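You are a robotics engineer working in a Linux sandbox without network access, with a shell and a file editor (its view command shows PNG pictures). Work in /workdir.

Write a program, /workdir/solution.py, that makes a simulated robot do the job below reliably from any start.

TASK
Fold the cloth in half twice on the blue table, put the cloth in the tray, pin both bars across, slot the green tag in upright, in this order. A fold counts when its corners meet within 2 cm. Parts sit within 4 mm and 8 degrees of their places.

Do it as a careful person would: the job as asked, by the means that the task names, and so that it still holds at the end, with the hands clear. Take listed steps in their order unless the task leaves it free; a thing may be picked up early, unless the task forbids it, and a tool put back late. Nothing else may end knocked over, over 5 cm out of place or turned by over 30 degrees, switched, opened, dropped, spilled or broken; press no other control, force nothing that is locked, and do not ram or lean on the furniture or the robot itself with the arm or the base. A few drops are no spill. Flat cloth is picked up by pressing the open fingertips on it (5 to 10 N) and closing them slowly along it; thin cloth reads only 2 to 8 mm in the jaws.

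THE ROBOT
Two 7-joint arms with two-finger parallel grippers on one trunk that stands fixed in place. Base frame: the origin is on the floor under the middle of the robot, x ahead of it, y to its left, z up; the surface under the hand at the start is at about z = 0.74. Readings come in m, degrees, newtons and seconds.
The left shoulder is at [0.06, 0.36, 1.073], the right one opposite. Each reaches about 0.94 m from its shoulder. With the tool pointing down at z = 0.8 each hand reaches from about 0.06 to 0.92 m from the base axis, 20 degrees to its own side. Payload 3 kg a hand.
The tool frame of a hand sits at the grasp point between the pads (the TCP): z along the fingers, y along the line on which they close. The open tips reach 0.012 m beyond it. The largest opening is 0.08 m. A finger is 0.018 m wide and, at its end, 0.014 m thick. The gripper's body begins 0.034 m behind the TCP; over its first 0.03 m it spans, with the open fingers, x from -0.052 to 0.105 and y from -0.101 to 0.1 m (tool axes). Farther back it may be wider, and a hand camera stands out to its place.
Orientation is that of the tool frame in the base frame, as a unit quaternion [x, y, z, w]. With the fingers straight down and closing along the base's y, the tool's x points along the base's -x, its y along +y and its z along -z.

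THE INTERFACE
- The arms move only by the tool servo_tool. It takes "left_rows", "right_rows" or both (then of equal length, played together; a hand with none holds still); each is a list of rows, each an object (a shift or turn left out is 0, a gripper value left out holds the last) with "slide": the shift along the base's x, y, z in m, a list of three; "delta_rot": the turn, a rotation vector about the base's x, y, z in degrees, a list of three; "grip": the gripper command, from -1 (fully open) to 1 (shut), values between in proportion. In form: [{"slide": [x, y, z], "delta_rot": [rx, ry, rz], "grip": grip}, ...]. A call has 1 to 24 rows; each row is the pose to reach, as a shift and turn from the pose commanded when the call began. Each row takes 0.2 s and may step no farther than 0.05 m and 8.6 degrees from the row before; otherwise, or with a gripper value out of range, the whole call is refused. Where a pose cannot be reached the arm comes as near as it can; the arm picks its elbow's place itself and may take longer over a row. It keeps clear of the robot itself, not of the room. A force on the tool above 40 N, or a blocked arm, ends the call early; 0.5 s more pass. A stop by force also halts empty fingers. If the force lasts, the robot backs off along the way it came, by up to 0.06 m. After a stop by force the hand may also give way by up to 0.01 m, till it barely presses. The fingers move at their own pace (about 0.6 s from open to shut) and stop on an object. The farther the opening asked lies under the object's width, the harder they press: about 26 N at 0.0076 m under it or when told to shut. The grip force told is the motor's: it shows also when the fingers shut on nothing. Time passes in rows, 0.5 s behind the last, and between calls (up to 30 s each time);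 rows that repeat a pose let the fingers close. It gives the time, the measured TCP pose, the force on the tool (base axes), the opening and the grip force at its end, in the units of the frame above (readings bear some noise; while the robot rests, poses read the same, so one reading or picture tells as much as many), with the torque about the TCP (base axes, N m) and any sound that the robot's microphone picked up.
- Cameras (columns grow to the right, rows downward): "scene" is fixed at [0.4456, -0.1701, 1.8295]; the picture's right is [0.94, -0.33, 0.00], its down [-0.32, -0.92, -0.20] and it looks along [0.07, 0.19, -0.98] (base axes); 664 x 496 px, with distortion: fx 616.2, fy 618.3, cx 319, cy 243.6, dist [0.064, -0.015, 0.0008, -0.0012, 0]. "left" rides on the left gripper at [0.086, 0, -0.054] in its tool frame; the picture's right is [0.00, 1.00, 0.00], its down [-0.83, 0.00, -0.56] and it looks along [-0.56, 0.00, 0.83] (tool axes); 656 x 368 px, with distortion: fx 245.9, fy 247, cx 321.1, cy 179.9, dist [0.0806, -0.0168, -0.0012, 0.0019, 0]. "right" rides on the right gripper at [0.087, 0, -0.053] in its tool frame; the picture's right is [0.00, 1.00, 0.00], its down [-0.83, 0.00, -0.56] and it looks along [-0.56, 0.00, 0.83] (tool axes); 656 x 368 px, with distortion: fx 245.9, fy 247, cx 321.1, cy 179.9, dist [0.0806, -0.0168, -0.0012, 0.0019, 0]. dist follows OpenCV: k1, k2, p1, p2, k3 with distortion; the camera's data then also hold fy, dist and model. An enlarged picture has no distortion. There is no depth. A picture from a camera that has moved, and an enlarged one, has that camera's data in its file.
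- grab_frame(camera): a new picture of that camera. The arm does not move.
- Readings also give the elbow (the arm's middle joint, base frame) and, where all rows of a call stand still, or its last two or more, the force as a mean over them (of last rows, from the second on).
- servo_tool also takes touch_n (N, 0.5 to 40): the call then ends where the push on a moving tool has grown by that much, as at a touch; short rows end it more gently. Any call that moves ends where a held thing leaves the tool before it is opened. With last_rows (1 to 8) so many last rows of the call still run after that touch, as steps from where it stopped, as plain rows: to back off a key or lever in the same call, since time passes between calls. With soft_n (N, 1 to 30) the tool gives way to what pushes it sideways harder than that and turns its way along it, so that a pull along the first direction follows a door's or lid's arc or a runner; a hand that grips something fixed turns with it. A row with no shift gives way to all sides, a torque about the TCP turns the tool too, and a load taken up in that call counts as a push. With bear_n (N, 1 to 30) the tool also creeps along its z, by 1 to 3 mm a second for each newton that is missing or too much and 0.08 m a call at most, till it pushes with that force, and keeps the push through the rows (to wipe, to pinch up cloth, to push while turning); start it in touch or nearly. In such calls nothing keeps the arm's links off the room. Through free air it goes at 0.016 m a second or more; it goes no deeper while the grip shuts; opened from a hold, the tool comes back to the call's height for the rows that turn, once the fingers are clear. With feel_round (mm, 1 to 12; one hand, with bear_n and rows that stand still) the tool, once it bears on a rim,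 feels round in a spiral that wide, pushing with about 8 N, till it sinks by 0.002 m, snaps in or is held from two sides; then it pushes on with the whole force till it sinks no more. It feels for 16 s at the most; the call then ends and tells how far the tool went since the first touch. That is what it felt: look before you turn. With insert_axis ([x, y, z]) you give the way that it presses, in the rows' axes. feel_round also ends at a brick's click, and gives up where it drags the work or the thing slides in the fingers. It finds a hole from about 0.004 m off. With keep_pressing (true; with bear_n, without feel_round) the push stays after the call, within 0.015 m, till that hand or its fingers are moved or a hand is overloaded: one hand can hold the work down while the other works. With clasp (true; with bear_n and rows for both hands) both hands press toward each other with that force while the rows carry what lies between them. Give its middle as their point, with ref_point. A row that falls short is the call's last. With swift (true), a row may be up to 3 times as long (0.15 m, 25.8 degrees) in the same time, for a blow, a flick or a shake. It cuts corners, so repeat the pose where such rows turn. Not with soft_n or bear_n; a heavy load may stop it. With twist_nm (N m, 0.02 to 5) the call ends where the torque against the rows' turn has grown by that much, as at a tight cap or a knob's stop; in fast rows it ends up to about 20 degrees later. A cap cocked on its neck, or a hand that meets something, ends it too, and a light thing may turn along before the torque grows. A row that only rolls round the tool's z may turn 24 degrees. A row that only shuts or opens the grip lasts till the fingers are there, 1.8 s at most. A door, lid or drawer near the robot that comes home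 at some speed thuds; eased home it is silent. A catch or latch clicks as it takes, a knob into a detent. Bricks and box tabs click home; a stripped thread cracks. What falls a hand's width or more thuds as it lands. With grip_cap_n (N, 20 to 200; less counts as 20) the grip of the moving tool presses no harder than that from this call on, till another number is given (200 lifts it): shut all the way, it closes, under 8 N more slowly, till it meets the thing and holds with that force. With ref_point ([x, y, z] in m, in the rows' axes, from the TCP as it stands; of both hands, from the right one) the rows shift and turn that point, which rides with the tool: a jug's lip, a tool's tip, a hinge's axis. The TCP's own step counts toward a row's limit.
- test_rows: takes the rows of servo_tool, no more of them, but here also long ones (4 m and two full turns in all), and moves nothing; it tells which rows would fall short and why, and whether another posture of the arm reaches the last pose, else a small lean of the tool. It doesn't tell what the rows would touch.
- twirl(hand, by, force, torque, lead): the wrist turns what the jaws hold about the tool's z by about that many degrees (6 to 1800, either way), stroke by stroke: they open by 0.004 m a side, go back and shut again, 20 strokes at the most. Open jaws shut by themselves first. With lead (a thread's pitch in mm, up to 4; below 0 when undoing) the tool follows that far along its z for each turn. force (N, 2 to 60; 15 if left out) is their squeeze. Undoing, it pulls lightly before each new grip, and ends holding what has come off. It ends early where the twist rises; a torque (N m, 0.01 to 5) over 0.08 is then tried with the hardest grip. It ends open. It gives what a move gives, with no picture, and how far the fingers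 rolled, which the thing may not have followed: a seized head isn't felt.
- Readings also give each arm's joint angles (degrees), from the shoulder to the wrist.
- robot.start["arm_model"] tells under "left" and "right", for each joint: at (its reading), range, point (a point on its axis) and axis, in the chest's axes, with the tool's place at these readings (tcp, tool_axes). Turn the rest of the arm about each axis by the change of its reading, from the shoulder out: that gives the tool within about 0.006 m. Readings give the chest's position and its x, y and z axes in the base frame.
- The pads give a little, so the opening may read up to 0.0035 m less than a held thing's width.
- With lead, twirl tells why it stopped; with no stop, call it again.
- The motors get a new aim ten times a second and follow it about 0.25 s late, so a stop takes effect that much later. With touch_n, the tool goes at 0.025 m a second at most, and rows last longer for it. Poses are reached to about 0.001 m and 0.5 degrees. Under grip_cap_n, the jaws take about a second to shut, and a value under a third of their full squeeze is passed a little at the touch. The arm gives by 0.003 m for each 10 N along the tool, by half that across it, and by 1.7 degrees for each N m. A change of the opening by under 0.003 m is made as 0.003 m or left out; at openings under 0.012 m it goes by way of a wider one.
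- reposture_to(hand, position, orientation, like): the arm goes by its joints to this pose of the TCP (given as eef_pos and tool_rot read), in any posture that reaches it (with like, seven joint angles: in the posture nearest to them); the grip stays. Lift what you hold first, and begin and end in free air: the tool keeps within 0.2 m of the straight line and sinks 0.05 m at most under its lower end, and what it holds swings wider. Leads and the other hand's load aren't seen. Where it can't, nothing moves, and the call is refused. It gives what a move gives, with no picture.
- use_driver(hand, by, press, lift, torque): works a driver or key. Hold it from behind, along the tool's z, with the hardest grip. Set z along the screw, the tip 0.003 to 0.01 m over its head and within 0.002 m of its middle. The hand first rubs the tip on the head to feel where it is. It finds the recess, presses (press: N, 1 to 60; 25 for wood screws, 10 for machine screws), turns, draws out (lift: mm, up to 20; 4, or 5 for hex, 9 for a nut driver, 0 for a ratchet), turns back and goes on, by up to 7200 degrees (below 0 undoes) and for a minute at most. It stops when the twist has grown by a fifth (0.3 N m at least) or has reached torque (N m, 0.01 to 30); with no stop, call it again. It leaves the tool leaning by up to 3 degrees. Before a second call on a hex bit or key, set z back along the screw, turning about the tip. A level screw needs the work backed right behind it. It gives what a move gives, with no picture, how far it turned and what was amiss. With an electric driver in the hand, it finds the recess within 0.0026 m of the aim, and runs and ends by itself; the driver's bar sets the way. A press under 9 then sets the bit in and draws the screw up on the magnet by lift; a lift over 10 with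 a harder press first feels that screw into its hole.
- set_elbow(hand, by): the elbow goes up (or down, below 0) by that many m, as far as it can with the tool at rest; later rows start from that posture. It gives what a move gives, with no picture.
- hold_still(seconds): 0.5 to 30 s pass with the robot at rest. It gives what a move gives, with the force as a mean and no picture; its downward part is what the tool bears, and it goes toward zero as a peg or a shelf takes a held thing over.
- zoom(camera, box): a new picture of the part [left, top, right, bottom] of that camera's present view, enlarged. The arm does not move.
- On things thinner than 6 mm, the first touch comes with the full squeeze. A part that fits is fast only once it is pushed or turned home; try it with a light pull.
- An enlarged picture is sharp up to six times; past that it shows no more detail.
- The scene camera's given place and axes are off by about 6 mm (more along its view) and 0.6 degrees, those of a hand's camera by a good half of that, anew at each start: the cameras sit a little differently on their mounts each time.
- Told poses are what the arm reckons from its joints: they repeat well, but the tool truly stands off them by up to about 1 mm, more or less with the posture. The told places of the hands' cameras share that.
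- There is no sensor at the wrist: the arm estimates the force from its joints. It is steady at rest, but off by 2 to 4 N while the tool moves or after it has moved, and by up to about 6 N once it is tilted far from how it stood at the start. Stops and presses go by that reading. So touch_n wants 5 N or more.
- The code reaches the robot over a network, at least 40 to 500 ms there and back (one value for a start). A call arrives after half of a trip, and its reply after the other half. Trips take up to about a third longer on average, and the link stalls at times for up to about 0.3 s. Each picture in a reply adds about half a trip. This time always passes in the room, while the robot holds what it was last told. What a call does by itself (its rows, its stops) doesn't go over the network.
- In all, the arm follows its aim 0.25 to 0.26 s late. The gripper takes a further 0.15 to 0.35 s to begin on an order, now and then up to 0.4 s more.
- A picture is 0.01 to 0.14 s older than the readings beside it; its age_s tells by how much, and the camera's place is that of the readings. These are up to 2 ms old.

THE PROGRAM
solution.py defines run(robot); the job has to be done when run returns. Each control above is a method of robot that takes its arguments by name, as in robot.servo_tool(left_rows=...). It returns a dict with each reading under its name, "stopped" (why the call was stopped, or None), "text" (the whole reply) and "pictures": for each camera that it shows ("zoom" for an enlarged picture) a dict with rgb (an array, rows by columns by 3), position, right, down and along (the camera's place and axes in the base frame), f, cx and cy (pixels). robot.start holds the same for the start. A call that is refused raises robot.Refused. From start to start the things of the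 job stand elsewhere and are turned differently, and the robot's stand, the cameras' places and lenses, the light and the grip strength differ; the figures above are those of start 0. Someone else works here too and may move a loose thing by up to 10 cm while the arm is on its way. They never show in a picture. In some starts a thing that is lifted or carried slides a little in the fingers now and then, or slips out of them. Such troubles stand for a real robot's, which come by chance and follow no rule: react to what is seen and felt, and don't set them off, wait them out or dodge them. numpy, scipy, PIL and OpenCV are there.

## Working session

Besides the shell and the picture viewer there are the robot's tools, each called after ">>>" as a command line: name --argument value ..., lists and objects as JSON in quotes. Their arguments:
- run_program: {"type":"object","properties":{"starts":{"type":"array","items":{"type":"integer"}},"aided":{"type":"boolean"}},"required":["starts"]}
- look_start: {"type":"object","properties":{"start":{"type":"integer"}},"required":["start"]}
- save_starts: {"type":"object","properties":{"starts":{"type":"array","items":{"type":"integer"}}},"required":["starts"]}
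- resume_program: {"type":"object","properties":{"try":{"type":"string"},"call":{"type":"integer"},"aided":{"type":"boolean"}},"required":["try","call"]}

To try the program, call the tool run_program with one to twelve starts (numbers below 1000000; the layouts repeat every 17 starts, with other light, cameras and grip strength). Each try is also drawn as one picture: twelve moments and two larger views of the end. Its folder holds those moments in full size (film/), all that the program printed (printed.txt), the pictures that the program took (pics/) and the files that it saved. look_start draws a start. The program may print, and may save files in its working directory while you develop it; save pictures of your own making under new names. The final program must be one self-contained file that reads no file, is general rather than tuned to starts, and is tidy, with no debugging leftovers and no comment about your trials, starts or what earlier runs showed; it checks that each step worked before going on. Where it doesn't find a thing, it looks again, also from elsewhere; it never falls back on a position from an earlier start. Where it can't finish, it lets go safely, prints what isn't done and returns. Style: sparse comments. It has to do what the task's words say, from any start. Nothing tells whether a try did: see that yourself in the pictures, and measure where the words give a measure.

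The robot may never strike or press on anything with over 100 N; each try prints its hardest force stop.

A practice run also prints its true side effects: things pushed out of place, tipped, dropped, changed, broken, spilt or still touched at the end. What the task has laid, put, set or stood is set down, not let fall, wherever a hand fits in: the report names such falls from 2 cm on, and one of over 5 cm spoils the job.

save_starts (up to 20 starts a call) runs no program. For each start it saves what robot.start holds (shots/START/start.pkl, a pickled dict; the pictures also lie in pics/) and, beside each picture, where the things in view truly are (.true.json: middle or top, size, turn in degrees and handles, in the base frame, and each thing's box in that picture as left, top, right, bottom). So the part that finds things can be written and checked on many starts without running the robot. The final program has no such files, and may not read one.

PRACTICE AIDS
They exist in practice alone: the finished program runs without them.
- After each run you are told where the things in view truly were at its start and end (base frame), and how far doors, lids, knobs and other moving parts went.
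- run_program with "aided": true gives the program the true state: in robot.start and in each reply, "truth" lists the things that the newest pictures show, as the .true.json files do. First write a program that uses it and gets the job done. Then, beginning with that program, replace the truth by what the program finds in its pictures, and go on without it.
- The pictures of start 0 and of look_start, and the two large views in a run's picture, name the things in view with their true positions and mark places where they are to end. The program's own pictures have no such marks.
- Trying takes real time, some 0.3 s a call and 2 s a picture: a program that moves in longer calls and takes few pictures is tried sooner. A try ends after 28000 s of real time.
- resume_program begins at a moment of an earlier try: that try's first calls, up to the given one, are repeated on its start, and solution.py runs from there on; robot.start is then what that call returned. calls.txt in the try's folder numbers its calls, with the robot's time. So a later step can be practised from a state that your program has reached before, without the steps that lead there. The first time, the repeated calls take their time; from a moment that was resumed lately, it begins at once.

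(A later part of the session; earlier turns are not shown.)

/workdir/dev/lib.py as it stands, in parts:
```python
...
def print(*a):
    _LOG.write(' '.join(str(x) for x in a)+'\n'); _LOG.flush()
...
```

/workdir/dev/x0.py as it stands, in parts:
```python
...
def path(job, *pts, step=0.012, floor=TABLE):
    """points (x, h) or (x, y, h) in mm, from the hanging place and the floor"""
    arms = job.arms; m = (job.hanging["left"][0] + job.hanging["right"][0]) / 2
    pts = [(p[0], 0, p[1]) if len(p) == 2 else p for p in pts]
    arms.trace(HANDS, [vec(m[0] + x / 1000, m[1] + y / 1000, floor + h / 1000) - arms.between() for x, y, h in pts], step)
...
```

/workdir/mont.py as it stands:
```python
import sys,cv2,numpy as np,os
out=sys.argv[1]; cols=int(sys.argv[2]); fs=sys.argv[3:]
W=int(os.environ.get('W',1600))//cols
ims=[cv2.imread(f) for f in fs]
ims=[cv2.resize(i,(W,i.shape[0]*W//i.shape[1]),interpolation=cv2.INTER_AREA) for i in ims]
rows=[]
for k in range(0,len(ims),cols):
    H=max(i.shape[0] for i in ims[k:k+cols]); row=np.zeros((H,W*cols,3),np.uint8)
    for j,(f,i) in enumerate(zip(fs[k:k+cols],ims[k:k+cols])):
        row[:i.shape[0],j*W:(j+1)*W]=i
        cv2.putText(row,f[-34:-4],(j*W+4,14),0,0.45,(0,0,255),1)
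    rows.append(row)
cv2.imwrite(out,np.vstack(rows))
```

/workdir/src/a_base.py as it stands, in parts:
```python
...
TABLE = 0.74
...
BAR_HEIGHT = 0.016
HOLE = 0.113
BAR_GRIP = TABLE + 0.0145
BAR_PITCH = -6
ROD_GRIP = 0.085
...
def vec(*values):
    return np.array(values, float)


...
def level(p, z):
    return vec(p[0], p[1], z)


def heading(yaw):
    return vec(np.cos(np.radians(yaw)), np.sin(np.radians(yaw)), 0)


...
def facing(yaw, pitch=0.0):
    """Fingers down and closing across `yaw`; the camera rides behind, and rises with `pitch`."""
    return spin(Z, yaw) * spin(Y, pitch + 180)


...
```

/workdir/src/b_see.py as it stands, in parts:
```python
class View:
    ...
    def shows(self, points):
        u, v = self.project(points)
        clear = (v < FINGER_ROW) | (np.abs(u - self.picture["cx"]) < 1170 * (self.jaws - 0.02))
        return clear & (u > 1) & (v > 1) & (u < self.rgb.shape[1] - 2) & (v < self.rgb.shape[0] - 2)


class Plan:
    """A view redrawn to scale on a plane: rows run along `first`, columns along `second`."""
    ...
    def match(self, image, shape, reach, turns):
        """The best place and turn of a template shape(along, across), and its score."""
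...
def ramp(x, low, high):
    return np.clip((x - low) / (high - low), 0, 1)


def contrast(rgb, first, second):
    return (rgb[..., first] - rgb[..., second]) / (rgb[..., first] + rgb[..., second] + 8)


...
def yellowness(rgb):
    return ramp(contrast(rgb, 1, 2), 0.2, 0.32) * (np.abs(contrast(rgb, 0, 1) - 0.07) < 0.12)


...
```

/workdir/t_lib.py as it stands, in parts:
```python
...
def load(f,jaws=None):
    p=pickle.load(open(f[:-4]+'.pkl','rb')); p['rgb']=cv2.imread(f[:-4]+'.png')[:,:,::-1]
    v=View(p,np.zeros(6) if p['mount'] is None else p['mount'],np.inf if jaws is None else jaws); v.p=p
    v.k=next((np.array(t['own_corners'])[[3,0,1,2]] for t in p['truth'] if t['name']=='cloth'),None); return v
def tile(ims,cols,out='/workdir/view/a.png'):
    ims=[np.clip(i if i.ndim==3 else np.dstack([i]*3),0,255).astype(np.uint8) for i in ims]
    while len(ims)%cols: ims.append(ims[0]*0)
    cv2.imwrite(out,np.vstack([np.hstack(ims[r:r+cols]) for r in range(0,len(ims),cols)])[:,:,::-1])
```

```bash
cd /workdir && cat src/b_see.py src/c_find.py
```

```text
class View:
    """A picture and its camera; `mount` corrects the camera's told turn (rad) and place (m)."""

    def __init__(self, picture, mount=np.zeros(6), jaws=np.inf):
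        self.picture, self.rgb, self.jaws = picture, picture["rgb"].astype(np.float32), jaws
        self.remount(mount)

    def remount(self, mount):
        told = np.array([self.picture[k] for k in ("right", "down", "along")], float)
        self.axes = Rotation.from_rotvec(mount[:3]).as_matrix() @ told
        self.eye = np.array(self.picture["position"], float) + mount[3:] @ told

    def project(self, points):
        c = self.picture
        k1, k2, p1, p2, k3 = c.get("dist", np.zeros(5))
        q = (points - self.eye) @ self.axes.T
        x, y = np.clip(np.moveaxis(q[..., :2] / np.maximum(q[..., 2:], 1e-6), -1, 0), -1.6, 1.6)
        r = x * x + y * y
        gain = 1 + r * (k1 + r * (k2 + r * k3))
        return (c["cx"] + c["f"] * (x * gain + 2 * p1 * x * y + p2 * (r + 2 * x * x)),
                c["cy"] + c.get("fy", c["f"]) * (y * gain + 2 * p2 * x * y + p1 * (r + 2 * y * y)))

    def shows(self, points):
        u, v = self.project(points)
        clear = (v < FINGER_ROW) | (np.abs(u - self.picture["cx"]) < 1170 * (self.jaws - 0.02))
        return clear & (u > 1) & (v > 1) & (u < self.rgb.shape[1] - 2) & (v < self.rgb.shape[0] - 2)


class Plan:
    """A view redrawn to scale on a plane: rows run along `first`, columns along `second`."""

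    def __init__(self, view, centre, reach, step, first=X, second=None):
        self.centre, self.step, self.first = centre, step, first
        self.second = np.cross(Z, first) if second is None else second
        self.half = np.round(np.array(reach) / step).astype(int)
        self.points = self.at(*np.indices(2 * self.half + 1))
        u, v = (a.astype(np.float32) for a in view.project(self.points))
        self.rgb = np.maximum(cv2.remap(view.rgb, u, v, cv2.INTER_CUBIC, borderMode=cv2.BORDER_REPLICATE), 1)
        self.seen = view.shows(self.points)

    def at(self, row, column):
        return self.centre + self.step * (np.multiply.outer(row - self.half[0], self.first)
                                          + np.multiply.outer(column - self.half[1], self.second))

    def index(self, points):
        return [(points - self.centre) @ axis / self.step + half
                for axis, half in zip((self.first, self.second), self.half)]

    def blur(self, image, sigma):
        return cv2.GaussianBlur(image.astype(np.float32), (0, 0), sigma / self.step)

    def match(self, image, shape, reach, turns):
        """The best place and turn of a template shape(along, across), and its score."""
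        span = np.arange(-int(reach / self.step), int(reach / self.step) + 1) * self.step
        a, b = np.meshgrid(span, span, indexing="ij")
        image = (image * self.seen).astype(np.float32)
        best = None
        for turn in turns:
            c, s, _ = heading(turn)
            kernel = shape(c * a + s * b, c * b - s * a).astype(np.float32)
            score = cv2.filter2D(image, -1, kernel / np.abs(kernel).sum(), borderType=cv2.BORDER_CONSTANT)
            if best is None or score.max() > best[2]:
                best = (self.at(*np.unravel_index(score.argmax(), score.shape)),
                        bearing(self.first) + turn, float(score.max()))
        return best


def ramp(x, low, high):
    return np.clip((x - low) / (high - low), 0, 1)


def contrast(rgb, first, second):
    return (rgb[..., first] - rgb[..., second]) / (rgb[..., first] + rgb[..., second] + 8)


def blueness(rgb):
    return ramp(contrast(rgb, 2, 0), -0.02, 0.06) * ramp(rgb[..., 2], 45, 70)


def yellowness(rgb):
    return ramp(contrast(rgb, 1, 2), 0.2, 0.32) * (np.abs(contrast(rgb, 0, 1) - 0.07) < 0.12)


def greenness(rgb):
    return ramp(np.minimum(contrast(rgb, 1, 0), contrast(rgb, 1, 2)), 0.05, 0.15)


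def tint(plan, first, second):
    rgb = plan.blur(plan.rgb, 0.0004) + 4
    return np.log(rgb[..., first] / rgb[..., second])


def patches(mask, least):
    """The mask without its specks of fewer pixels."""
    _, labels, stats, _ = cv2.connectedComponentsWithStats(mask.astype(np.uint8))
    return (labels > 0) & (stats[labels, cv2.CC_STAT_AREA] >= least)


def table_colour(plan):
    blue = plan.seen & (contrast(plan.rgb, 2, 0) > 0.07)
    return np.median(plan.rgb[blue if blue.any() else ...].reshape(-1, 3), axis=0)


def edge_shape(size, width):
    def shape(a, b):
        d = outside(a, b, size) / width
        return -d * np.exp(-d * d)
    return shape


def find_mount(views, middle, yaw):
    """The camera correction under which all views of the flat cloth agree, if there is one."""
    def mismatch(mount):
        samples = []
        for view, plan, layer, (eye, axes) in zip(views, plans, layers, told):
            view.remount(mount)
            rays = (points - view.eye) @ view.axes.T @ axes
            hits = eye + rays * (middle[2] - eye[2]) / rays[:, 2:]
            samples.append(map_coordinates(layer, plan.index(hits), order=1, mode="nearest"))
        return np.concatenate([(samples[i] - samples[j])[shown[i] & shown[j]]
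                               for i in range(len(views)) for j in range(i)])

    middle, half = level(middle, TABLE + 0.002), np.array(CLOTH) / 2
    told = [(view.eye, view.axes) for view in views]
    plans = [Plan(view, middle, half + 0.05, 0.001, heading(yaw)) for view in views]
    lights = [np.log(plan.rgb[..., 0] + plan.rgb[..., 2] + 10) for plan in plans]
    grid = (slice(35, -35, 3),) * 2
    points = plans[0].points[grid].reshape(-1, 3)
    shown = [(plan.blur(plan.seen, 0.008) > 0.97)[grid].ravel() for plan in plans]
    usual = np.repeat([0.006, 0.003], 3)
    for mount in np.r_[np.zeros((1, 6)), 2 * np.diag(usual), -2 * np.diag(usual)]:
        for sigma, doubt in ((0.006, 4), (0.002, 1)):
            layers = [plan.blur(light, sigma) - plan.blur(light, 2.5 * sigma) for plan, light in zip(plans, lights)]
            layers = [layer / layer[grid].ravel()[seen].std() for layer, seen in zip(layers, shown)]
            mount = least_squares(lambda m: np.r_[mismatch(m), doubt * m / usual], mount, x_scale=usual,
                                  loss="soft_l1", f_scale=0.5, max_nfev=12).x
        if np.std(mismatch(mount)) < 0.45:
            note("mismatch", np.std(mismatch(mount)))  # dbg
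            return mount
    return None


def cloth_cover(plan):
    """1 on the cloth, white and stripes alike, and 0 on the table."""
    blue, table = plan.rgb[..., 2], table_colour(plan)[2]
    white = np.percentile(blue[plan.seen], 97) if plan.seen.any() else 255
    cover = ramp(blue, 0.7 * table + 0.3 * white, 0.4 * table + 0.6 * white + 1)
    return cover * (contrast(plan.rgb, 2, 0) > -0.1)


def find_table(view):
    """The blue table's near right corner."""
    def shape(a, b):
        d = np.maximum(-a, -b) / 0.008
        return -d * np.exp(-d * d)

    plan = Plan(view, vec(0.4, -0.33, TABLE), (0.3, 0.35), 0.003)
    place, _, score = plan.match(blueness(plan.rgb), shape, 0.2, [0])
    return place if score > 0.2 else None


def find_cloth(view, near, reach, width=CLOTH[0]):
    """The middle and the turn of the cloth, lying open or as a strip of that width."""
    plan = Plan(view, level(near, TABLE + 0.002), np.array(CLOTH) / 2 + reach + 0.03, 0.003)
    cover = plan.blur(cloth_cover(plan), 0.003)
    place, yaw, score = plan.match(cover, edge_shape((width, CLOTH[1]), 0.02), 0.26, range(-30, 31, 2))
    return (place, yaw) if score > 0.25 else None


def find_cloth_end(view, near, outward, width):
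    """The middle of a short edge of the flat cloth, if it is as wide as it should be."""
    plan = Plan(view, level(near, TABLE + 0.002), (0.07, width / 2 + 0.04), 0.0005, outward)
    cover = (plan.blur(cloth_cover(plan), 0.001) > 0.5).astype(np.uint8)
    labels = cv2.connectedComponents(cv2.morphologyEx(cover, cv2.MORPH_CLOSE, np.ones((21, 21))))[1]
    cover = (labels > 0) & (labels == labels[20, plan.half[1]])
    rows, columns = np.nonzero(cv2.morphologyEx(cover.astype(np.uint8), cv2.MORPH_OPEN, np.ones((13, 13))))
    corners = []
    for side in (-1, 1):
        column = plan.half[1] + side * width / 2 / plan.step
        reach = rows + side * columns
        if not len(reach):
            return None
        tip = reach > reach.max() - 0.008 / plan.step
        corner = rows[tip].max(), side * (side * columns[tip]).max()
        if np.hypot(corner[0] - plan.half[0], corner[1] - column) > 0.05 / plan.step or not plan.seen[corner]:
            return None
        corners.append(plan.at(*corner))
    note("  end width", round(np.linalg.norm(corners[0] - corners[1]) * 1000))  # dbg
    return (corners[0] + corners[1]) / 2 if abs(np.linalg.norm(corners[0] - corners[1]) - width) < 0.015 else None


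def find_leg_tip(view, near, along):
    """Where the outermost corner of a leg that hangs over the table appears, in the level plane through `near`."""
    plan = Plan(view, near, (0.06, 0.022), 0.0004, along)
    shade = cv2.blur(tint(plan, 2, 0), (1, 3))
    table = np.maximum(median_filter(shade, (1, 25)), np.percentile(shade, 70) - 0.15)
    cloth = cv2.morphologyEx(((shade < table - 0.05) & plan.seen).astype(np.uint8), cv2.MORPH_CLOSE, np.ones((9, 7)))
    rows, columns = np.nonzero(patches(cloth, 300))
    if not len(rows) or rows.max() > len(shade) - 10:
        raise Mishap("the cloth is not seen hanging from the rod")
    return plan.at(rows.max() - 1, columns[rows > rows.max() - 0.008 / plan.step].mean())


def find_hem(view, near, along):
    """Both corners of a leg that has been laid down; each layer ends in a dark stripe with white beside it."""
    def band(image, first, last):
        return np.mean([np.roll(image, -k, 1) for k in range(first, last)], axis=0)

    plan = Plan(view, near, (0.045, 0.06), 0.0004, along, np.cross(along, Z))
    blue, light = tint(plan, 2, 1), np.log(plan.blur(plan.rgb[..., 0], 0.0004) + 4)
    darker = np.minimum(band(light, 3, 12), band(light, 14, 32)) - band(light, -9, -3)
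    bluer = band(blue, -9, -3) - np.maximum(band(blue, 3, 32) + 0.1, np.median(blue[-20:]))
    hems = patches((darker > 0.3) & (bluer > 0.07) & plan.seen, 30)
    hems[:, -32:] = False
    top = np.nonzero(hems.any(1))[0].max(initial=0)
    hems[:, np.abs(np.arange(hems.shape[1]) - np.argmax(hems[max(top - 12, 0):].any(0)) + 10) > 45] = False
    rows = np.nonzero(hems.any(1))[0][-70:]
    if len(rows) < 40:
        return None
    rise = np.gradient(light, axis=1)
    edge = median_filter([k + rise[row, k:k + 9].argmax() for row, k in zip(rows, hems[rows].argmax(1))], 5)
    edge, rows = np.interp(np.arange(rows[0], top + 1), rows, edge).astype(int), np.arange(rows[0], top + 1)
    # The upper layer's edge shows as a bright line across the stripe, or as a step in it.
    stripe = band(light, -9, -3)[rows, edge]
    marks = (stripe - median_filter(stripe, 15) + 0.1 * np.abs(np.gradient(edge)))[:-4]
    upper = marks.argmax() if marks.max() > 0.12 else len(rows) - 1
    note("  hem mark", round(marks.max(), 2))  # dbg
    return np.array([plan.at(rows[k], np.median(edge[max(k - 7, 0):max(k - 1, 1)]) - 13) for k in (len(rows) - 1, upper)])


def corner_gap(view, hem, along):
    """How far apart the folded cloth's corners lie, given where the lower pair was laid.

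    The top corner, white on white, is told by the first stripe that has no other one close behind it.
    """
    ahead = np.cross(along, Z)
    plan = Plan(view, hem[0] + 0.025 * ahead + 0.004 * Z, (0.04, 0.06), 0.0004, along, ahead)
    red, shade = plan.blur(plan.rgb[..., 0], 0.0005), tint(plan, 2, 0)
    bright = red > np.percentile(red, 85)
    white = patches((red > 0.8 * np.median(red[bright])) & (shade < np.median(shade[bright]) + 0.07), 400)
    if not white.any():
        return np.inf
    inside = cv2.morphologyEx(np.pad(white, 40).astype(np.uint8), cv2.MORPH_CLOSE, np.ones((1, 31)))[40:-40, 40:-40] > 0
    count, labels = cv2.connectedComponents(patches(inside & (shade > np.median(shade[white]) + 0.2), 150).astype(np.uint8))
    ends = []
    for label in range(1, count):
        rows, columns = np.nonzero(labels == label)
        if rows.min() < 10:
            ends.append(plan.at(rows.max(), columns[rows > rows.max() - 25].mean()))
    ends.sort(key=lambda end: end @ ahead)
    tops = [end - 0.008 * ahead for end, following in zip(ends, ends[1:]) if (following - end) @ ahead > 0.0195]
    rows, columns = np.nonzero(white)
    outermost = np.argmax(rows - columns)
    corners = np.array([*hem, plan.at(rows[outermost], columns[outermost]), *tops[:1]])[:, :2]
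    global DBG; DBG = plan, white, labels, corners  # dbg
    note("REL corners", ((corners - hem[0][:2]) * 1000).round().tolist())  # dbg
    return np.linalg.norm(corners[:, None] - corners, axis=2).max() if tops else np.inf


def find_tray(view, near, reach):
    """The middle of the tray's rim and its turn: first by its grey outline, then by the rim's bright line."""
    def rim_line(a, b):
        return np.exp(-(outside(a, b, TRAY) / 0.002) ** 2) * ((np.abs(a) < 0.11) | (np.abs(b) < 0.085))

    def misfit(pose):
        points = place + vec(pose[0], pose[1], 0) + spin(Z, yaw + pose[2]).apply(rim * (1 + pose[3]))
        return 1 - map_coordinates(lines, plan.index(points), order=1)

    plan = Plan(view, level(near, RIM), np.array(TRAY) / 2 + reach + 0.02, 0.002)
    tint = contrast(plan.rgb, 2, 0) / max(contrast(table_colour(plan), 2, 0), 0.05)
    grey = (1 - ramp(tint, 0.35, 0.75)) * (1 - cloth_cover(plan))
    place, yaw, score = plan.match(grey - 0.5, edge_shape(TRAY, 0.008), 0.18, range(-36, 37, 2))
    if score < 0.14:
        return None
    s0 = score  # dbg
    plan = Plan(view, place, np.array(TRAY) / 2 + 0.02, 0.001, heading(yaw))
    light = np.log(plan.rgb[..., 0] + plan.rgb[..., 1] + 10)
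    lines = np.clip(plan.blur(light, 0.001) - plan.blur(light, 0.003), -0.1, 0.1) * 10
    place, yaw, score = plan.match(lines, rim_line, 0.145, np.arange(-2, 2.1, 0.5))
    if score < 0.25:
        return None
    t = np.linspace(-0.42, 0.42, 80)
    rim = np.concatenate([np.c_[a + 0 * t, b + 0 * t, 0 * t] for a, b in ((t, 0.5), (t, -0.5), (0.5, t), (-0.5, t))])
    rim *= (*TRAY, 0)
    pose = least_squares(misfit, np.zeros(4), x_scale=(0.001, 0.001, 0.5, 0.01)).x
    note("tray", round(s0, 2), round(score, 2), pose * (1000, 1000, 1, 100))  # dbg
    return place + vec(pose[0], pose[1], 0), yaw + pose[2]


def find_bars(view, near, reach):
    """The middles and headings of the bars that lie flat on the table."""
    plan = Plan(view, level(near, TABLE + BAR_HEIGHT), (reach + 0.13,) * 2, 0.003)
    yellow, bars = yellowness(plan.rgb), []
    for _ in range(2):
        place, yaw, score = plan.match(yellow, edge_shape(BAR, 0.012), 0.15, range(0, 180, 3))
        if score < 0.17:
            break
        yellow[gap_to(plan.points, (place, yaw), BAR) < 0.004] = 0
        bars.append((place, yaw))
        note("bar", round(score, 2))  # dbg
    return bars


def find_hole(view, near, axis=X, across=None):
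    """The middle of a bar's hole, in the plane of its top face."""
    def shape(a, b):
        r = np.hypot(a, b)
        ring, disc = (r > 0.0055) & (r < 0.009), r < 0.0045
        return ring / ring.sum() - disc / disc.sum()

    plan = Plan(view, near, (0.026, 0.02), 0.00025, axis, across)
    paint = plan.rgb[..., 0] - 0.5 * plan.rgb[..., 2]
    place, _, score = plan.match(ramp(paint / max(np.percentile(paint, 90), 60), 0.5, 0.8), shape, 0.009, [0])
    note("  hole score", round(score, 2))  # dbg
    return place if score > 0.27 else None


def refine_bar(view, middle, course):
    """A bar's middle and heading by its two holes."""
    first, second = (find_hole(view, middle + end * HOLE * heading(course), heading(course)) for end in (-1, 1))
    if first is None or second is None or abs(np.linalg.norm(second - first) - 2 * HOLE) > 0.007:
        return None
    return (first + second) / 2, bearing(second - first)


def find_rod(view, near, course):
    """The middle and heading of a bar of which only the near end shows from under the cloth."""
    def shape(a, b):
        d = np.maximum(-a, np.abs(b) - BAR[1] / 2) / 0.006
        return -d * np.exp(-d * d) * (a < 0.07)

    plan = Plan(view, near - 0.1 * heading(course), (0.15, 0.13), 0.0015, heading(course))
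    end, course, score = plan.match(yellowness(plan.rgb), shape, 0.075, range(-30, 31))
    note("  rod score", round(score, 2))  # dbg
    hole = find_hole(view, end + 0.012 * heading(course), heading(course)) if score > 0.25 else None
    return None if hole is None else (hole + HOLE * heading(course), course)


def find_sag(view, tip, ahead):
    """How far the lower edge of a rod's end face, seen from the front, lies under the given place."""
    plan = Plan(view, tip - 0.025 * Z, (0.045, 0.018), 0.0005, -Z, ahead)
    paint = (contrast(plan.rgb, 1, 2) > 0.45) & (yellowness(plan.rgb) > 0.5) & plan.seen
    rows = np.nonzero(paint.sum(1) > 0.008 / plan.step)[0]
    if len(rows) < 5:
        raise Mishap("the rod's tip is not to be seen")
    return (tip - plan.at(rows.max(), 0))[2]


def is_pinned(view, middle, course):
    """Whether both ends of a bar lie on the rim at this place, judged by its far top edge in a slanted view."""
    plan = Plan(view, level(middle, RIM + BAR_HEIGHT), (0.04, 0.15), 0.0005, heading(course - 90))
    yellow = patches((yellowness(plan.rgb) > 0.5) & plan.seen, 2000)
    rows, columns = np.nonzero(yellow)
    if not len(rows):
        return False
    across, along = (rows - plan.half[0]) * plan.step, (columns - plan.half[1]) * plan.step
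    edges = [across[np.abs(along - end * 0.09) < 0.008].max(initial=-1) - BAR[1] / 2 - 0.002 for end in (-1, 1)]
    note("REL pinned", np.round(np.array([*edges, along.min() + BAR[0] / 2, along.max() - BAR[0] / 2]) * 1000, 1))  # dbg
    return np.abs([*edges, (along.min() + along.max()) / 2]).max() < 0.005


def find_green(view, near, reach, step=0.002):
    """The outline of the largest green patch, in the level plane through `near`."""
    plan = Plan(view, near, (reach + 0.04,) * 2, step)
    green = ((plan.blur(greenness(plan.rgb), step) > 0.5) & plan.seen).astype(np.uint8)
    outlines = cv2.findContours(green, cv2.RETR_EXTERNAL, cv2.CHAIN_APPROX_NONE)[0]
    hull = max((cv2.convexHull(outline) for outline in outlines), key=cv2.contourArea, default=None)
    if hull is None or cv2.contourArea(hull) * step ** 2 < 1e-4:
        return None
    return plan.at(*hull[:, 0, ::-1].T)


def find_tag(view, near):
    """The middle and heading of the upright green tag's top edge, seen slantwise from one face."""
    ring = find_green(view, level(near, TAG_TOP), 0.04, 0.0004)
    if ring is None:
        return None
    away, sides = unit(level(ring.mean(0) - view.eye, 0)), []
    for a, b in permutations(ring, 2):
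        beyond = np.cross(Z, unit(b - a))
        if abs(np.linalg.norm(b - a) - TAG[0]) < 0.005 and beyond @ away > 0.3 and ((ring - a) @ beyond).max() < 0.002:
            sides.append((np.linalg.norm(b - a), (a + b) / 2 - 0.001 * beyond, bearing(b - a)))
    return max(sides, key=lambda side: side[0])[1:] if sides else None


def find_fallen_tag(view, near):
    """The middle of the green tag if it lies flat, and the heading of its top end, where the lettering is."""
    ring = find_green(view, level(near, TABLE + TAG_THICKNESS), 0.1, 0.001)
    if ring is None:
        return None
    centre, size, turn = cv2.minAreaRect(ring[:, :2].astype(np.float32))
    note("  fallen size", np.round(np.array(size) * 1000))  # dbg
    if np.abs(np.sort(size) - TAG).max() > 0.008:
        return None
    middle, course = level(centre, ring[0, 2]), turn + 90 * (size[1] > size[0])
    red = Plan(view, middle, (0.03, 0.02), 0.0005, heading(course)).rgb[..., 0]
    return middle, wrap(course + 180 * (red[:60].mean() > red[60:].mean()))
```

```bash
cd /workdir && cat src/dbg.py; ls runs | tail -12; tail -30 runs/095_start33/log.txt | cut -c1-200; ls runs/095_start33/pics | tail -15
```

```text
import pickle
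np.set_printoptions(precision=2, suppress=True, linewidth=200)
_LOG = open("log.txt", "w")
_S = dict(n=0, truth=[], t=0)
def note(*a):
    _LOG.write("%6.1f " % _S["t"] + " ".join(str(x) for x in a) + "\n"); _LOG.flush()
def moved(arms, rows, stop):
    _S["t"] = arms.reading["time_s"]; _S["truth"] = arms.reading.get("truth") or []
    note("  mv", " | ".join("%s %s w%.1f F%s J%s" % (h[0], (arms.pose(h)[0] * 1000).round(1), arms.width(h) * 1000, np.round(arms.reading[h + "_wrist_force"]).astype(int), np.round(arms.reading[h + "_joint angles"]).astype(int)) for h in rows), ("STOP " + stop[:80]) if stop else "")
    if stop == "out of reach": note("STOP", [l for l in arms.reading["text"].split("\n") if "reach" in l], [arms.reading[h + "_joint angles"] for h in rows])
def saw(arms, camera, reply, name=""):
    _S["n"] += 1; _S["truth"] = reply.get("truth") or []
    pic = reply["pictures"].get("zoom") or reply["pictures"][camera]
    base = "%03d_%s%s" % (_S["n"], camera[0], name); note("  pic", base)
    cv2.imwrite(base + ".png", pic["rgb"][:, :, ::-1])
    pickle.dump(dict(pic, rgb=None, truth=_S["truth"], mount=arms.mount.get(camera), poses={h: arms.pose(h) for h in HANDS}, widths={h: arms.width(h) for h in HANDS}), open(base + ".pkl", "wb"))
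def truths(name): return [t for t in _S["truth"] if t["name"] == name]
def check(job, what, *a):
    mm = lambda p, q: ((np.array(p) - q)[:2] * 1000).round(1)
    if what in ("survey", "tray") and job.tray:
        for t in truths("tray"):
            if "top" in t: note("ERR tray", mm(job.tray[0], t["top"]), round(job.tray[1] - t["yaw"] - 90, 2))
    if what in ("survey", "tag") and job.tag:
        for t in truths("green tag"): note("ERR tag", mm(job.tag[0], t["centre"]), round(wrap(job.tag[1] - t["yaw"], 180), 1))
    if what == "survey":
        note("survey", job.corner, job.cloth, job.tray, job.tag, job.bars)
        for t in truths("blue table"): note("ERR corner", job.corner is not None and mm(job.corner, vec(*t["top"]) - vec(0.299, 0.665, 0)))
    if what == "bar":
        for t in truths("keeper bar"):
            if np.linalg.norm(mm(a[0], t["centre"])) < 30: note("ERR bar", mm(a[0], t["centre"]), round(wrap(a[1] - t["yaw"], 180), 1))
    if what == "held":
        p, q = job.arms.pose(a[0]); yaw = bearing(q.apply(Y)) - 90
        for t in truths("keeper bar") + truths("green tag"):
            d = spin(Z, -yaw).apply(vec(*t["centre"]) - p)
            if abs(d[1]) < 0.02 and np.linalg.norm(d) < 0.13: note("HELD", t["name"], (d * 1000).round(1), "yaw", round(wrap(t["yaw"] - yaw, 180), 1), "tilt", t["tilt"], t["foot_top_z"])
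    if what == "ends":
        for t in truths("cloth"):
            k = np.array(t["own_corners"]); k = k[np.argsort(-k[:, 1])]
            note("ERR ends", [None if a[0][h] is None else mm(a[0][h], q.mean(0)) for h, q in zip(HANDS, (k[:2], k[2:]))])
def corners(job):
    for cam in (None, "left", "right", "scene"):
        if cam: job.arms.view(cam)
        for t in truths("cloth"): return np.array(t["own_corners"]), t
def strip(job, name):
    if "truth" not in job.arms.reading: return
    k, t = corners(job)
    note("REL %6s" % name, "L", ((k[0] - k[3]) * 1000).round(), "R", ((k[1] - k[2]) * 1000).round(), "from rod", job.rod and ((k.mean(0) - job.rod[0]) * 1000).round(), "top", t["top_z"])
def flat(job, name):
    if "truth" not in job.arms.reading: return
    k, t = corners(job); l, r = job.arms.pose("left")[0], job.arms.pose("right")[0]; f = lambda a: ((a) * 1000).round().astype(int)
    note("FLAT %6s" % name, "L in/out", f(level(k[0] - l, k[0][2] - TABLE)), f(level(k[3] - l, k[3][2] - TABLE)), "R", f(level(k[1] - r, k[1][2] - TABLE)), f(level(k[2] - r, k[2][2] - TABLE)), "h", f(l[2] - TABLE))
def say(job, name):
    if "truth" not in job.arms.reading: return
    k, t = corners(job); k = k[[3, 0, 1, 2]]; r, q = job.arms.pose("right"); u = heading(yaw_of(q)); v = np.cross(u, Z)
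    gap = max(np.linalg.norm(k[i] - k[j]) for i in range(4) for j in range(i)) * 1000
    f = lambda a: " ".join("%4.0f" % (x * 1000) for x in a)
    note("REL %-7s" % name, "x", f((k - r) @ v), "| u", f((k - r) @ u), "| L", f(r[2] - k[:, 2]), "| GAP %.0f" % gap, "top", t["top_z"], "p%d" % _S["n"])
class Counted:
    def __init__(s, robot): s.r = robot; s.n = 0; s.start = robot.start; s.Refused = robot.Refused; s.last = robot.start
    def __getattr__(s, name):
        def call(**k):
            s.n += 1; s.last = getattr(s.r, name)(**k); return s.last
        return call
def ckey(r): return "/workdir/ck/%.1f_%.4f_%.4f.pkl" % (r["time_s"], r["left_eef_pos"][0], r["right_eef_pos"][1])
def steps(robot, job, plan):
    import glob
    first = 0
    if robot.start["time_s"] > 0:
        name, state, arms = pickle.load(open(min(glob.glob(ckey(robot.start).split("_")[0] + "_*"), key=lambda f: np.abs(np.array(f[:-4].split("_")[1:], float) - np.array(ckey(robot.start)[:-4].split("_")[1:], float)).sum()), "rb")); first = [p[0] for p in plan].index(name)
        job.__dict__.update(state); job.arms.__dict__.update(arms); note("RESUMED", name)
    for name, step in plan[first:]:
        if robot.n:
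            job.arms.reading = robot.hold_still(seconds=0.5)
            pickle.dump((name, {k: v for k, v in job.__dict__.items() if k != "arms"}, {k: v for k, v in job.arms.__dict__.items() if k not in ("robot", "reading")}), open(ckey(robot.last), "wb"))
        note("STEP", name, "call", robot.n); step()
091_start43
092_start43
093_start43
094_start22
095_start25
095_start28
095_start30
095_start31
095_start32
095_start33
095_start36
095_start46
 107.0   mv r [306.9 -28.6 860.4] w39.6 F[-1  1  1] J[ 37   2  16 156 -15  20  67] 
 108.8   mv r [305.9 -29.3 860.5] w39.6 F[0 1 1] J[ 37   2  16 156 -15  20  67] STOP settle
 109.6   mv r [305.7 -28.8 880.2] w39.6 F[-1  0  1] J[ 37  -2  17 156 -10  23  63] 
 111.0   mv r [379.2 -29.2 957.8] w79.7 F[-1  0  1] J[ 34  -4  11 141   6  47  41] 
 111.0   pic 012_r
 111.0 bar 0.26
 111.0   hole score 0.28
 111.0   hole score 0.25
 112.7   mv r [379.  -28.9 958.1] w79.7 F[-1  0  1] J[ 34  -4  11 141   6  47  41] 
 112.7   pic 013_r
 112.7 bar 0.26
 112.7   hole score 0.29
 112.7   hole score 0.24
 114.9   mv r [ 330.8  -29.  1089.6] w79.7 F[-1  0  1] J[ 36 -20  12 136   9  67  44] 
 114.9   pic 014_r
 117.8   mv r [ 372.6  -65.6 1032.9] w79.7 F[ 0 -1  1] J[ 39 -15   4 140   0  60 -16] 
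 117.8   pic 015_r
 117.8 bar 0.27
 117.8   hole score 0.37
 117.8   hole score 0.24
 119.6   mv r [383.6 -44.4 958. ] w79.7 F[0 0 2] J[ 39  -4   6 141  -1  48 -15] 
 119.6   pic 016_r
 119.6 bar 0.27
 119.6   hole score 0.41
 119.6   hole score 0.24
 122.6   mv r [ 526.1  -48.7 1101. ] w79.7 F[-1  0  0] J[ 32   3   1 109   3  72  32] 
 122.6   pic 017_r
 125.3   mv r [ 543.5  186.1 1098.7] w79.7 F[0 0 1] J[44 39  8 57 -5 87  0] 
 125.3   pic 018_r
 125.3 CRASH                            ~~~~^^ |   File "solution.py", line 1198, in hang_on_rod |     self.attempt(self.lay_out_rod, "right") |     ~~~~~~~~~~~~^^^^^^^^^^^^^^^^^^^^^^^^^^^ |   File "s
057_right.png
072_right.json
072_right.png
075_right.json
075_right.png
077_right.json
077_right.png
079_right.json
079_right.png
082_right.json
082_right.png
084_right.json
084_right.png
086_right.json
086_right.png
```

```bash
cd /workdir && ls runs/095_start33 | head -60; W=1400 python3 mont.py view/b.png 2 runs/095_start33/012_r.png runs/095_start33/014_r.png runs/095_start33/015_r.png runs/095_start33/016_r.png; cat t_lib.py; ls t_*.py
```

```text
001_s.pkl
001_s.png
002_l.pkl
002_l.png
003_l.pkl
003_l.png
004_l.pkl
004_l.png
005_r.pkl
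005_r.png
006_r.pkl
006_r.png
007_r.pkl
007_r.png
008_l.pkl
008_l.png
009_r.pkl
009_r.png
010_r.pkl
010_r.png
011_r.pkl
011_r.png
012_r.pkl
012_r.png
013_r.pkl
013_r.png
014_r.pkl
014_r.png
015_r.pkl
015_r.png
016_r.pkl
016_r.png
017_r.pkl
017_r.png
018_r.pkl
018_r.png
calls.txt
film
film.png
log.txt
pics
printed.txt
solution.py
import os,pickle,sys,glob
src="".join(open('/workdir/src/'+f).read() for f in ('a_base.py','b_see.py','c_find.py'))
def note(*a): pass
exec(src)
np.set_printoptions(precision=1,suppress=True,linewidth=200)
def load(f,jaws=None):
    p=pickle.load(open(f[:-4]+'.pkl','rb')); p['rgb']=cv2.imread(f[:-4]+'.png')[:,:,::-1]
    v=View(p,np.zeros(6) if p['mount'] is None else p['mount'],np.inf if jaws is None else jaws); v.p=p
    v.k=next((np.array(t['own_corners'])[[3,0,1,2]] for t in p['truth'] if t['name']=='cloth'),None); return v
def tile(ims,cols,out='/workdir/view/a.png'):
    ims=[np.clip(i if i.ndim==3 else np.dstack([i]*3),0,255).astype(np.uint8) for i in ims]
    while len(ims)%cols: ims.append(ims[0]*0)
    cv2.imwrite(out,np.vstack([np.hstack(ims[r:r+cols]) for r in range(0,len(ims),cols)])[:,:,::-1])
t_a.py
t_c.py
t_cal.py
t_gap.py
t_hem.py
t_hem2.py
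t_ik.py
t_ik2.py
t_lays.py
t_lib.py
t_s.py
t_st.py
t_tab.py
t_tip.py
t_tip2.py
t_tip3.py
t_tray.py
t_v.py
```

View /workdir/view/b.png

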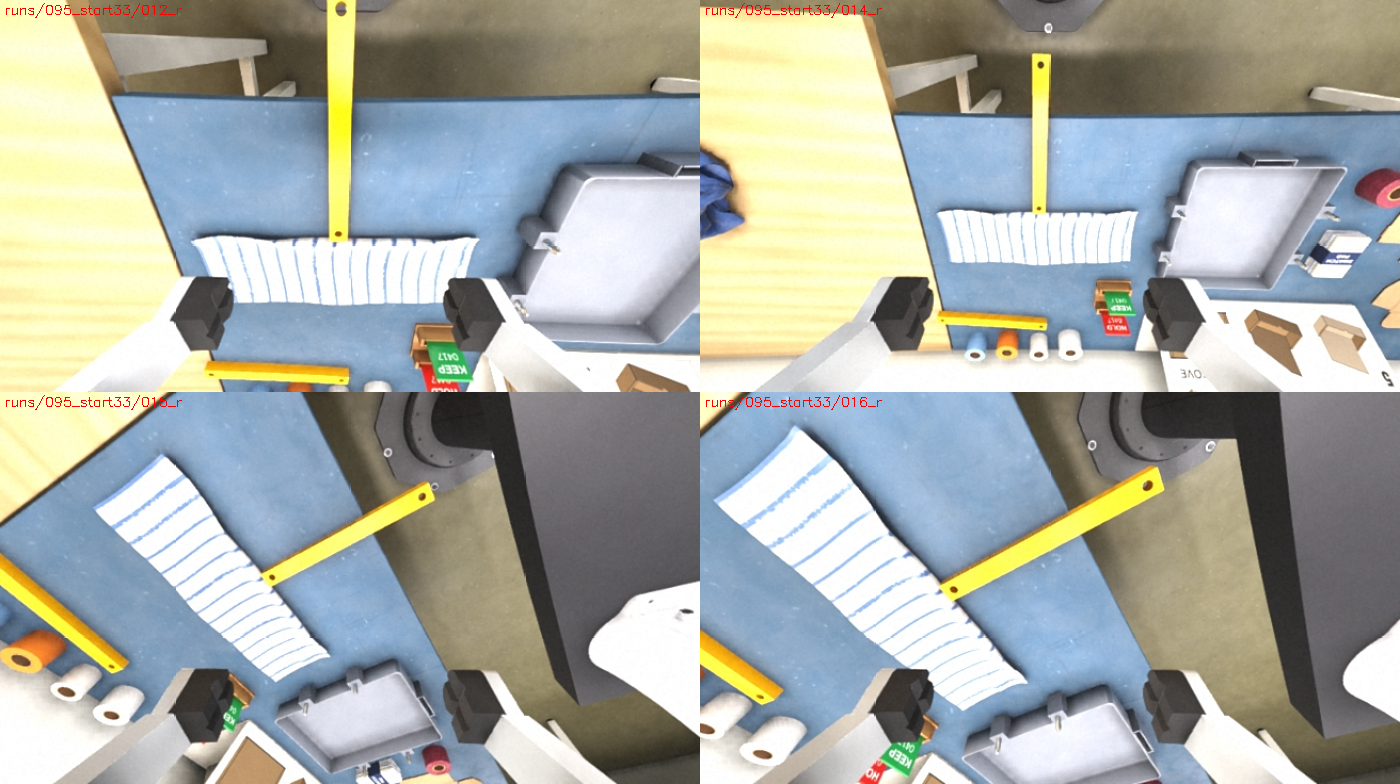

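```bash
cd /workdir && cat > t_hole.py <<'EOF'
from t_lib import *
import re
def shape(a, b):
    r = np.hypot(a, b)
    ring, disc = (r > 0.0055) & (r < 0.009), r < 0.0045
    return ring / ring.sum() - disc / disc.sum()
def A(plan):
    paint = plan.rgb[..., 0] - 0.5 * plan.rgb[..., 2]
    return ramp(paint / max(np.percentile(paint, 90), 60), 0.5, 0.8)
def B(plan):
    paint = plan.rgb[..., 1] - 0.5 * plan.rgb[..., 2]
    return ramp(paint / max(np.percentile(paint, 90), 60), 0.5, 0.8)
def C(plan):
    paint = plan.rgb[..., 1] * (yellowness(plan.rgb)>0.5)
    top=np.percentile(paint,85)
    return ramp(plan.rgb[...,1]/max(top,60),0.65,0.9)*ramp(contrast(plan.rgb,1,2),0.1,0.2)
rows=[];ims=[]
for d in sorted(glob.glob('runs/09[05]*')+glob.glob('runs/08[0-9]*')+glob.glob('runs/07[0-9]*')):
    if not os.path.exists(d+'/log.txt'): continue
    L=open(d+'/log.txt').read().split('\n')
    for i,l in enumerate(L):
        m=re.search(r'pic (\d+_r)$',l)
        if m and i+3<len(L) and ' bar 0.' in L[i+1] and any('hole score' in x for x in L[i+2:i+4]):
            v=load(d+'/'+m[1]+'.png')
            for t in v.p['truth']:
                if t['name']=='keeper bar' and abs(t['centre'][2]-0.748)<0.002:
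                    c=level(t['centre'],0.756)
                    if np.linalg.norm((v.eye-c)[:2])>0.17 or v.eye[2]>1.05: continue
                    for e in (-1,1):
                        h=c+e*HOLE*heading(t['yaw'])
                        if not v.shows(h): continue
                        plan=Plan(v,h+vec(0.001,0.002,0),(0.026,0.02),0.00025,heading(t['yaw']))
                        r=[]
                        for f in (A,B,C):
                            p,_,s=plan.match(f(plan),shape,0.009,[0]); r+= [s,*((p-h)[:2]*1000)]
                        rows.append(r)
                        if r[0]<0.3 and len(ims)<36: ims+=[plan.rgb,A(plan)*255,B(plan)*255,C(plan)*255]; print(d,m[1],np.round(r,2).tolist())
rows=np.array(rows);print(len(rows))
np.set_printoptions(precision=2)
for k in range(3): print('score',np.percentile(rows[:,3*k],[0,2,10,50,90]),'err',np.percentile(np.hypot(rows[:,3*k+1],rows[:,3*k+2]),[50,90,98,100]),rows[:,3*k+1:3*k+3].mean(0))
tile(ims,8)
EOF
python3 t_hole.py
```

```text
runs/090_start22 012_r [0.25, -0.5, 0.0, 0.25, -0.25, 0.0, 0.25, 0.0, 0.0]
runs/095_start33 010_r [0.28, -0.84, 0.34, 0.46, -0.59, 0.33, 0.5, -0.59, 0.33]
runs/095_start33 012_r [0.28, 0.0, 1.25, 0.33, -1.0, 1.25, 0.36, -1.0, 1.25]
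runs/095_start33 012_r [0.25, 16.75, -5.75, 0.38, -0.25, -0.75, 0.48, -0.5, -0.75]
runs/095_start33 013_r [0.29, 0.25, 1.25, 0.33, -0.75, 1.25, 0.36, -1.0, 1.25]
runs/095_start33 013_r [0.24, 16.75, -5.75, 0.38, 0.0, -0.75, 0.48, -0.25, -0.75]
runs/095_start33 016_r [0.24, -0.5, -1.0, 0.43, -0.25, -0.75, 0.49, -0.25, -0.75]
201
score [0.24 0.28 0.42 0.48 0.5 ] err [ 1.06  2.28  3.35 17.71] [0.44 0.28]
score [0.25 0.34 0.46 0.5  0.5 ] err [1.05 2.2  3.26 4.49] [0.3  0.34]
score [0.25 0.36 0.49 0.5  0.5 ] err [1.11 2.24 3.2  4.48] [0.35 0.32]
```

View /workdir/view/a.png

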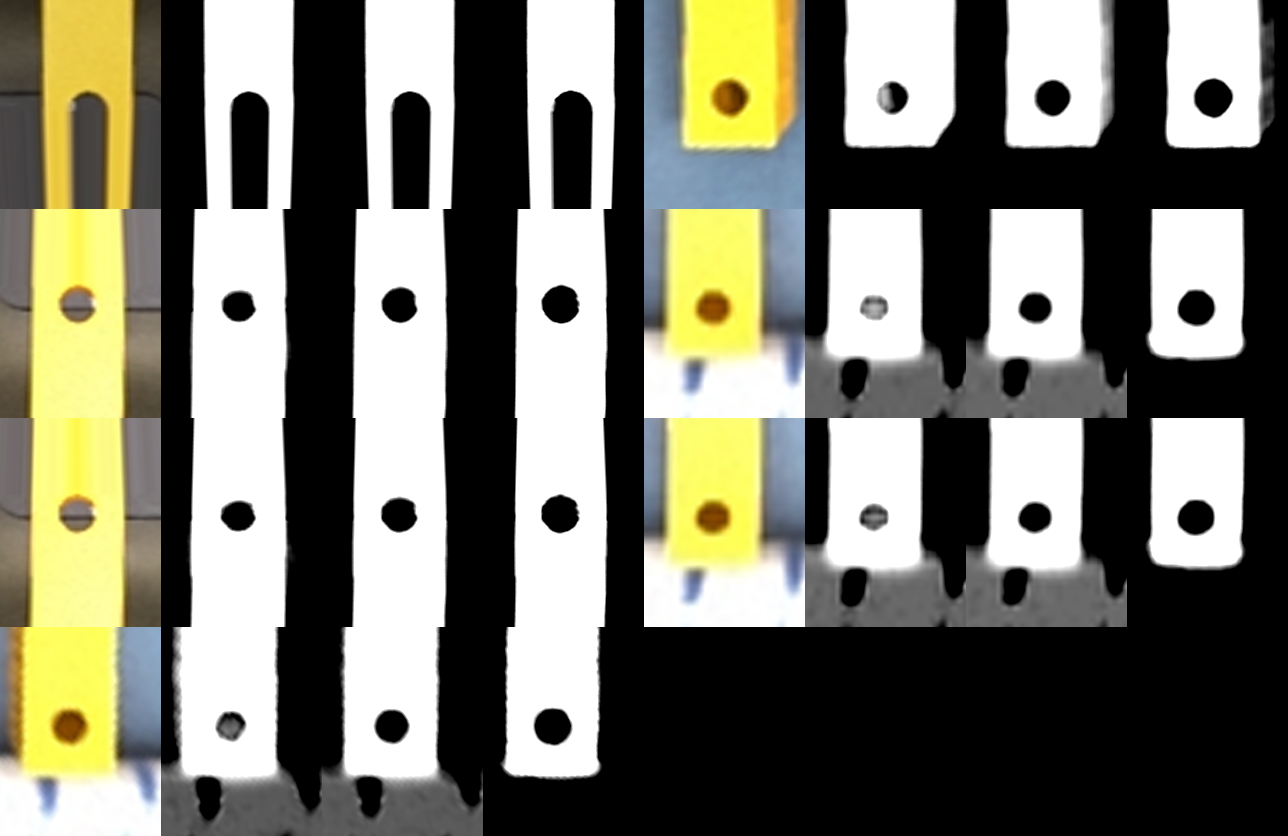

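```bash
cd /workdir && cp -r src src_bak6 && cat > t_hole2.py <<'EOF'
from t_lib import *
import re
old=find_hole
def new(view, near, axis=X, across=None):
    def shape(a, b):
        r = np.hypot(a, b)
        ring, disc = (r > 0.0055) & (r < 0.009), r < 0.0045
        return ring / ring.sum() - disc / disc.sum()
    plan = Plan(view, near, (0.026, 0.02), 0.00025, axis, across)
    green = plan.rgb[..., 1]
    top = np.percentile(green * yellowness(plan.rgb), 85)
    place, _, score = plan.match(ramp(green / max(top, 60), 0.65, 0.9) * ramp(contrast(plan.rgb, 1, 2), 0.1, 0.2), shape, 0.009, [0])
    return place,score,plan
S=[];ims=[]
for d in sorted(glob.glob('runs/09[05]*')+glob.glob('runs/08[0-9]*')+glob.glob('runs/07[0-9]*')):
    if not os.path.exists(d+'/log.txt'): continue
    L=open(d+'/log.txt').read().split('\n')
    for i,l in enumerate(L):
        m=re.search(r'pic (\d+_r)$',l)
        if m and i+3<len(L) and 'in hand' in L[i+2]:
            v=load(d+'/'+m[1]+'.png')
            position,turn=v.p['poses']['right']
            frame = turn * facing(0, BAR_PITCH).inv()
            e = position + frame.apply(vec(ROD_GRIP - HOLE, 0, TABLE + BAR_HEIGHT - BAR_GRIP))
            o=old(v,e,frame.apply(X),frame.apply(Y)); n,s,plan=new(v,e,frame.apply(X),frame.apply(Y))
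            S.append([s,*(frame.inv().apply(n-o)[:2]*1000 if o is not None else (9,9))])
            if s<0.42 or o is None: print(d,m[1],L[i+1],L[i+2],s); ims.append(plan.rgb)
S=np.array(S);np.set_printoptions(precision=2);print(len(S),np.percentile(S,[0,5,50,95,100],axis=0))
if ims: tile(ims[:16],8)
EOF
python3 t_hole2.py
```

```text
runs/095_start28 011_r  103.7   hole score 0.15  103.7 in hand None 0.1484062671661377
82 [[ 0.15 -0.25 -0.25]
 [ 0.47  0.   -0.25]
 [ 0.5   0.5   0.  ]
 [ 0.5   0.75  0.25]
 [ 0.5   9.    9.  ]]
```

```bash
cd /workdir && grep -n -B8 -A12 "in hand None" runs/095_start28/log.txt | cut -c1-170 | head -40; cat ed.py
```

```text
59-  94.1 ERR bar [ 0.7 -1.1] 0.5
60-  94.1 grip 0.0 0.085
61-  98.5   mv r [ 740.6 -171.2  822.7] w32.8 F[0 2 0] J[  4  46  13  90  -5  43 -69] 
62- 100.1   mv r [ 741.1 -172.6  777.4] w32.8 F[1 1 0] J[  4  51  12  88  -6  40 -69] 
63- 102.2   mv r [ 741.4 -172.4  753.1] w32.8 F[0 1 3] J[  5  54  12  87  -6  38 -69] 
64- 103.7   mv r [ 741.6 -172.5  753.3] w21.6 F[1 1 3] J[  5  54  12  87  -6  38 -69] 
65- 103.7   pic 011_r
66- 103.7   hole score 0.15
67: 103.7 in hand None
68- 103.7 HELD keeper bar [22.5  0.4 -5.3] yaw 0.5 tilt 0 [0.74, 0.756]
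69- 103.7 MISHAP lay_out_rod the bar was moved
70- 105.6   mv r [ 741.3 -171.9  753.1] w33.6 F[1 1 4] J[  5  54  12  87  -6  38 -69] 
71- 107.7   mv r [ 740.3 -172.   877.5] w33.6 F[0 1 0] J[  3  40  14  91  -5  48 -69] 
72- 109.5   mv l [ 420.3  504.4 1048. ] w80.0 F[0 1 1] J[-20 -26  -1 149  -1  58 -21] 
73- 113.1   mv r [732.5 -87.5 955.9] w80.0 F[ 0  2 -2] J[23 42 -2 73  3 70 20] 
74- 113.1   pic 012_r
75- 113.1 bar 0.27
76- 113.1   hole score 0.46
77- 113.1   hole score 0.47
78- 115.6   mv r [ 726.6 -150.7  955.2] w80.0 F[ 2  1 -1] J[20 36 -5 83  5 66 15] 
79- 115.6   pic 013_r
import re
def sub(f,a,b,n=1):
    s=open(f).read(); assert a in s,(f,a); open(f,'w').write(s.replace(a,b,n))
def method(f,name,new):
    s=open(f).read(); m=re.search(r'    def %s\(self.*?(?=\n    def |\n    # |\Z)'%name,s,re.S); assert m,name
    new=new.strip('\n')
    open(f,'w').write(s[:m.start()]+new+'\n'+s[m.end():] if new else s[:m.start()]+s[m.end()+1:])
def func(f,name,new):
    s=open(f).read(); m=re.search(r'^def %s\(.*?(?=\n\n\S|\Z)'%name,s,re.S|re.M); assert m,name
    new=new.strip('\n')
    open(f,'w').write(s[:m.start()]+new+'\n'+s[m.end():] if new else s[:m.start()]+s[m.end()+2:])
B,S,F,A,J,D=['/workdir/src/'+f for f in ('a_base.py','b_see.py','c_find.py','d_arms.py','e_job.py','dbg.py')]
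```

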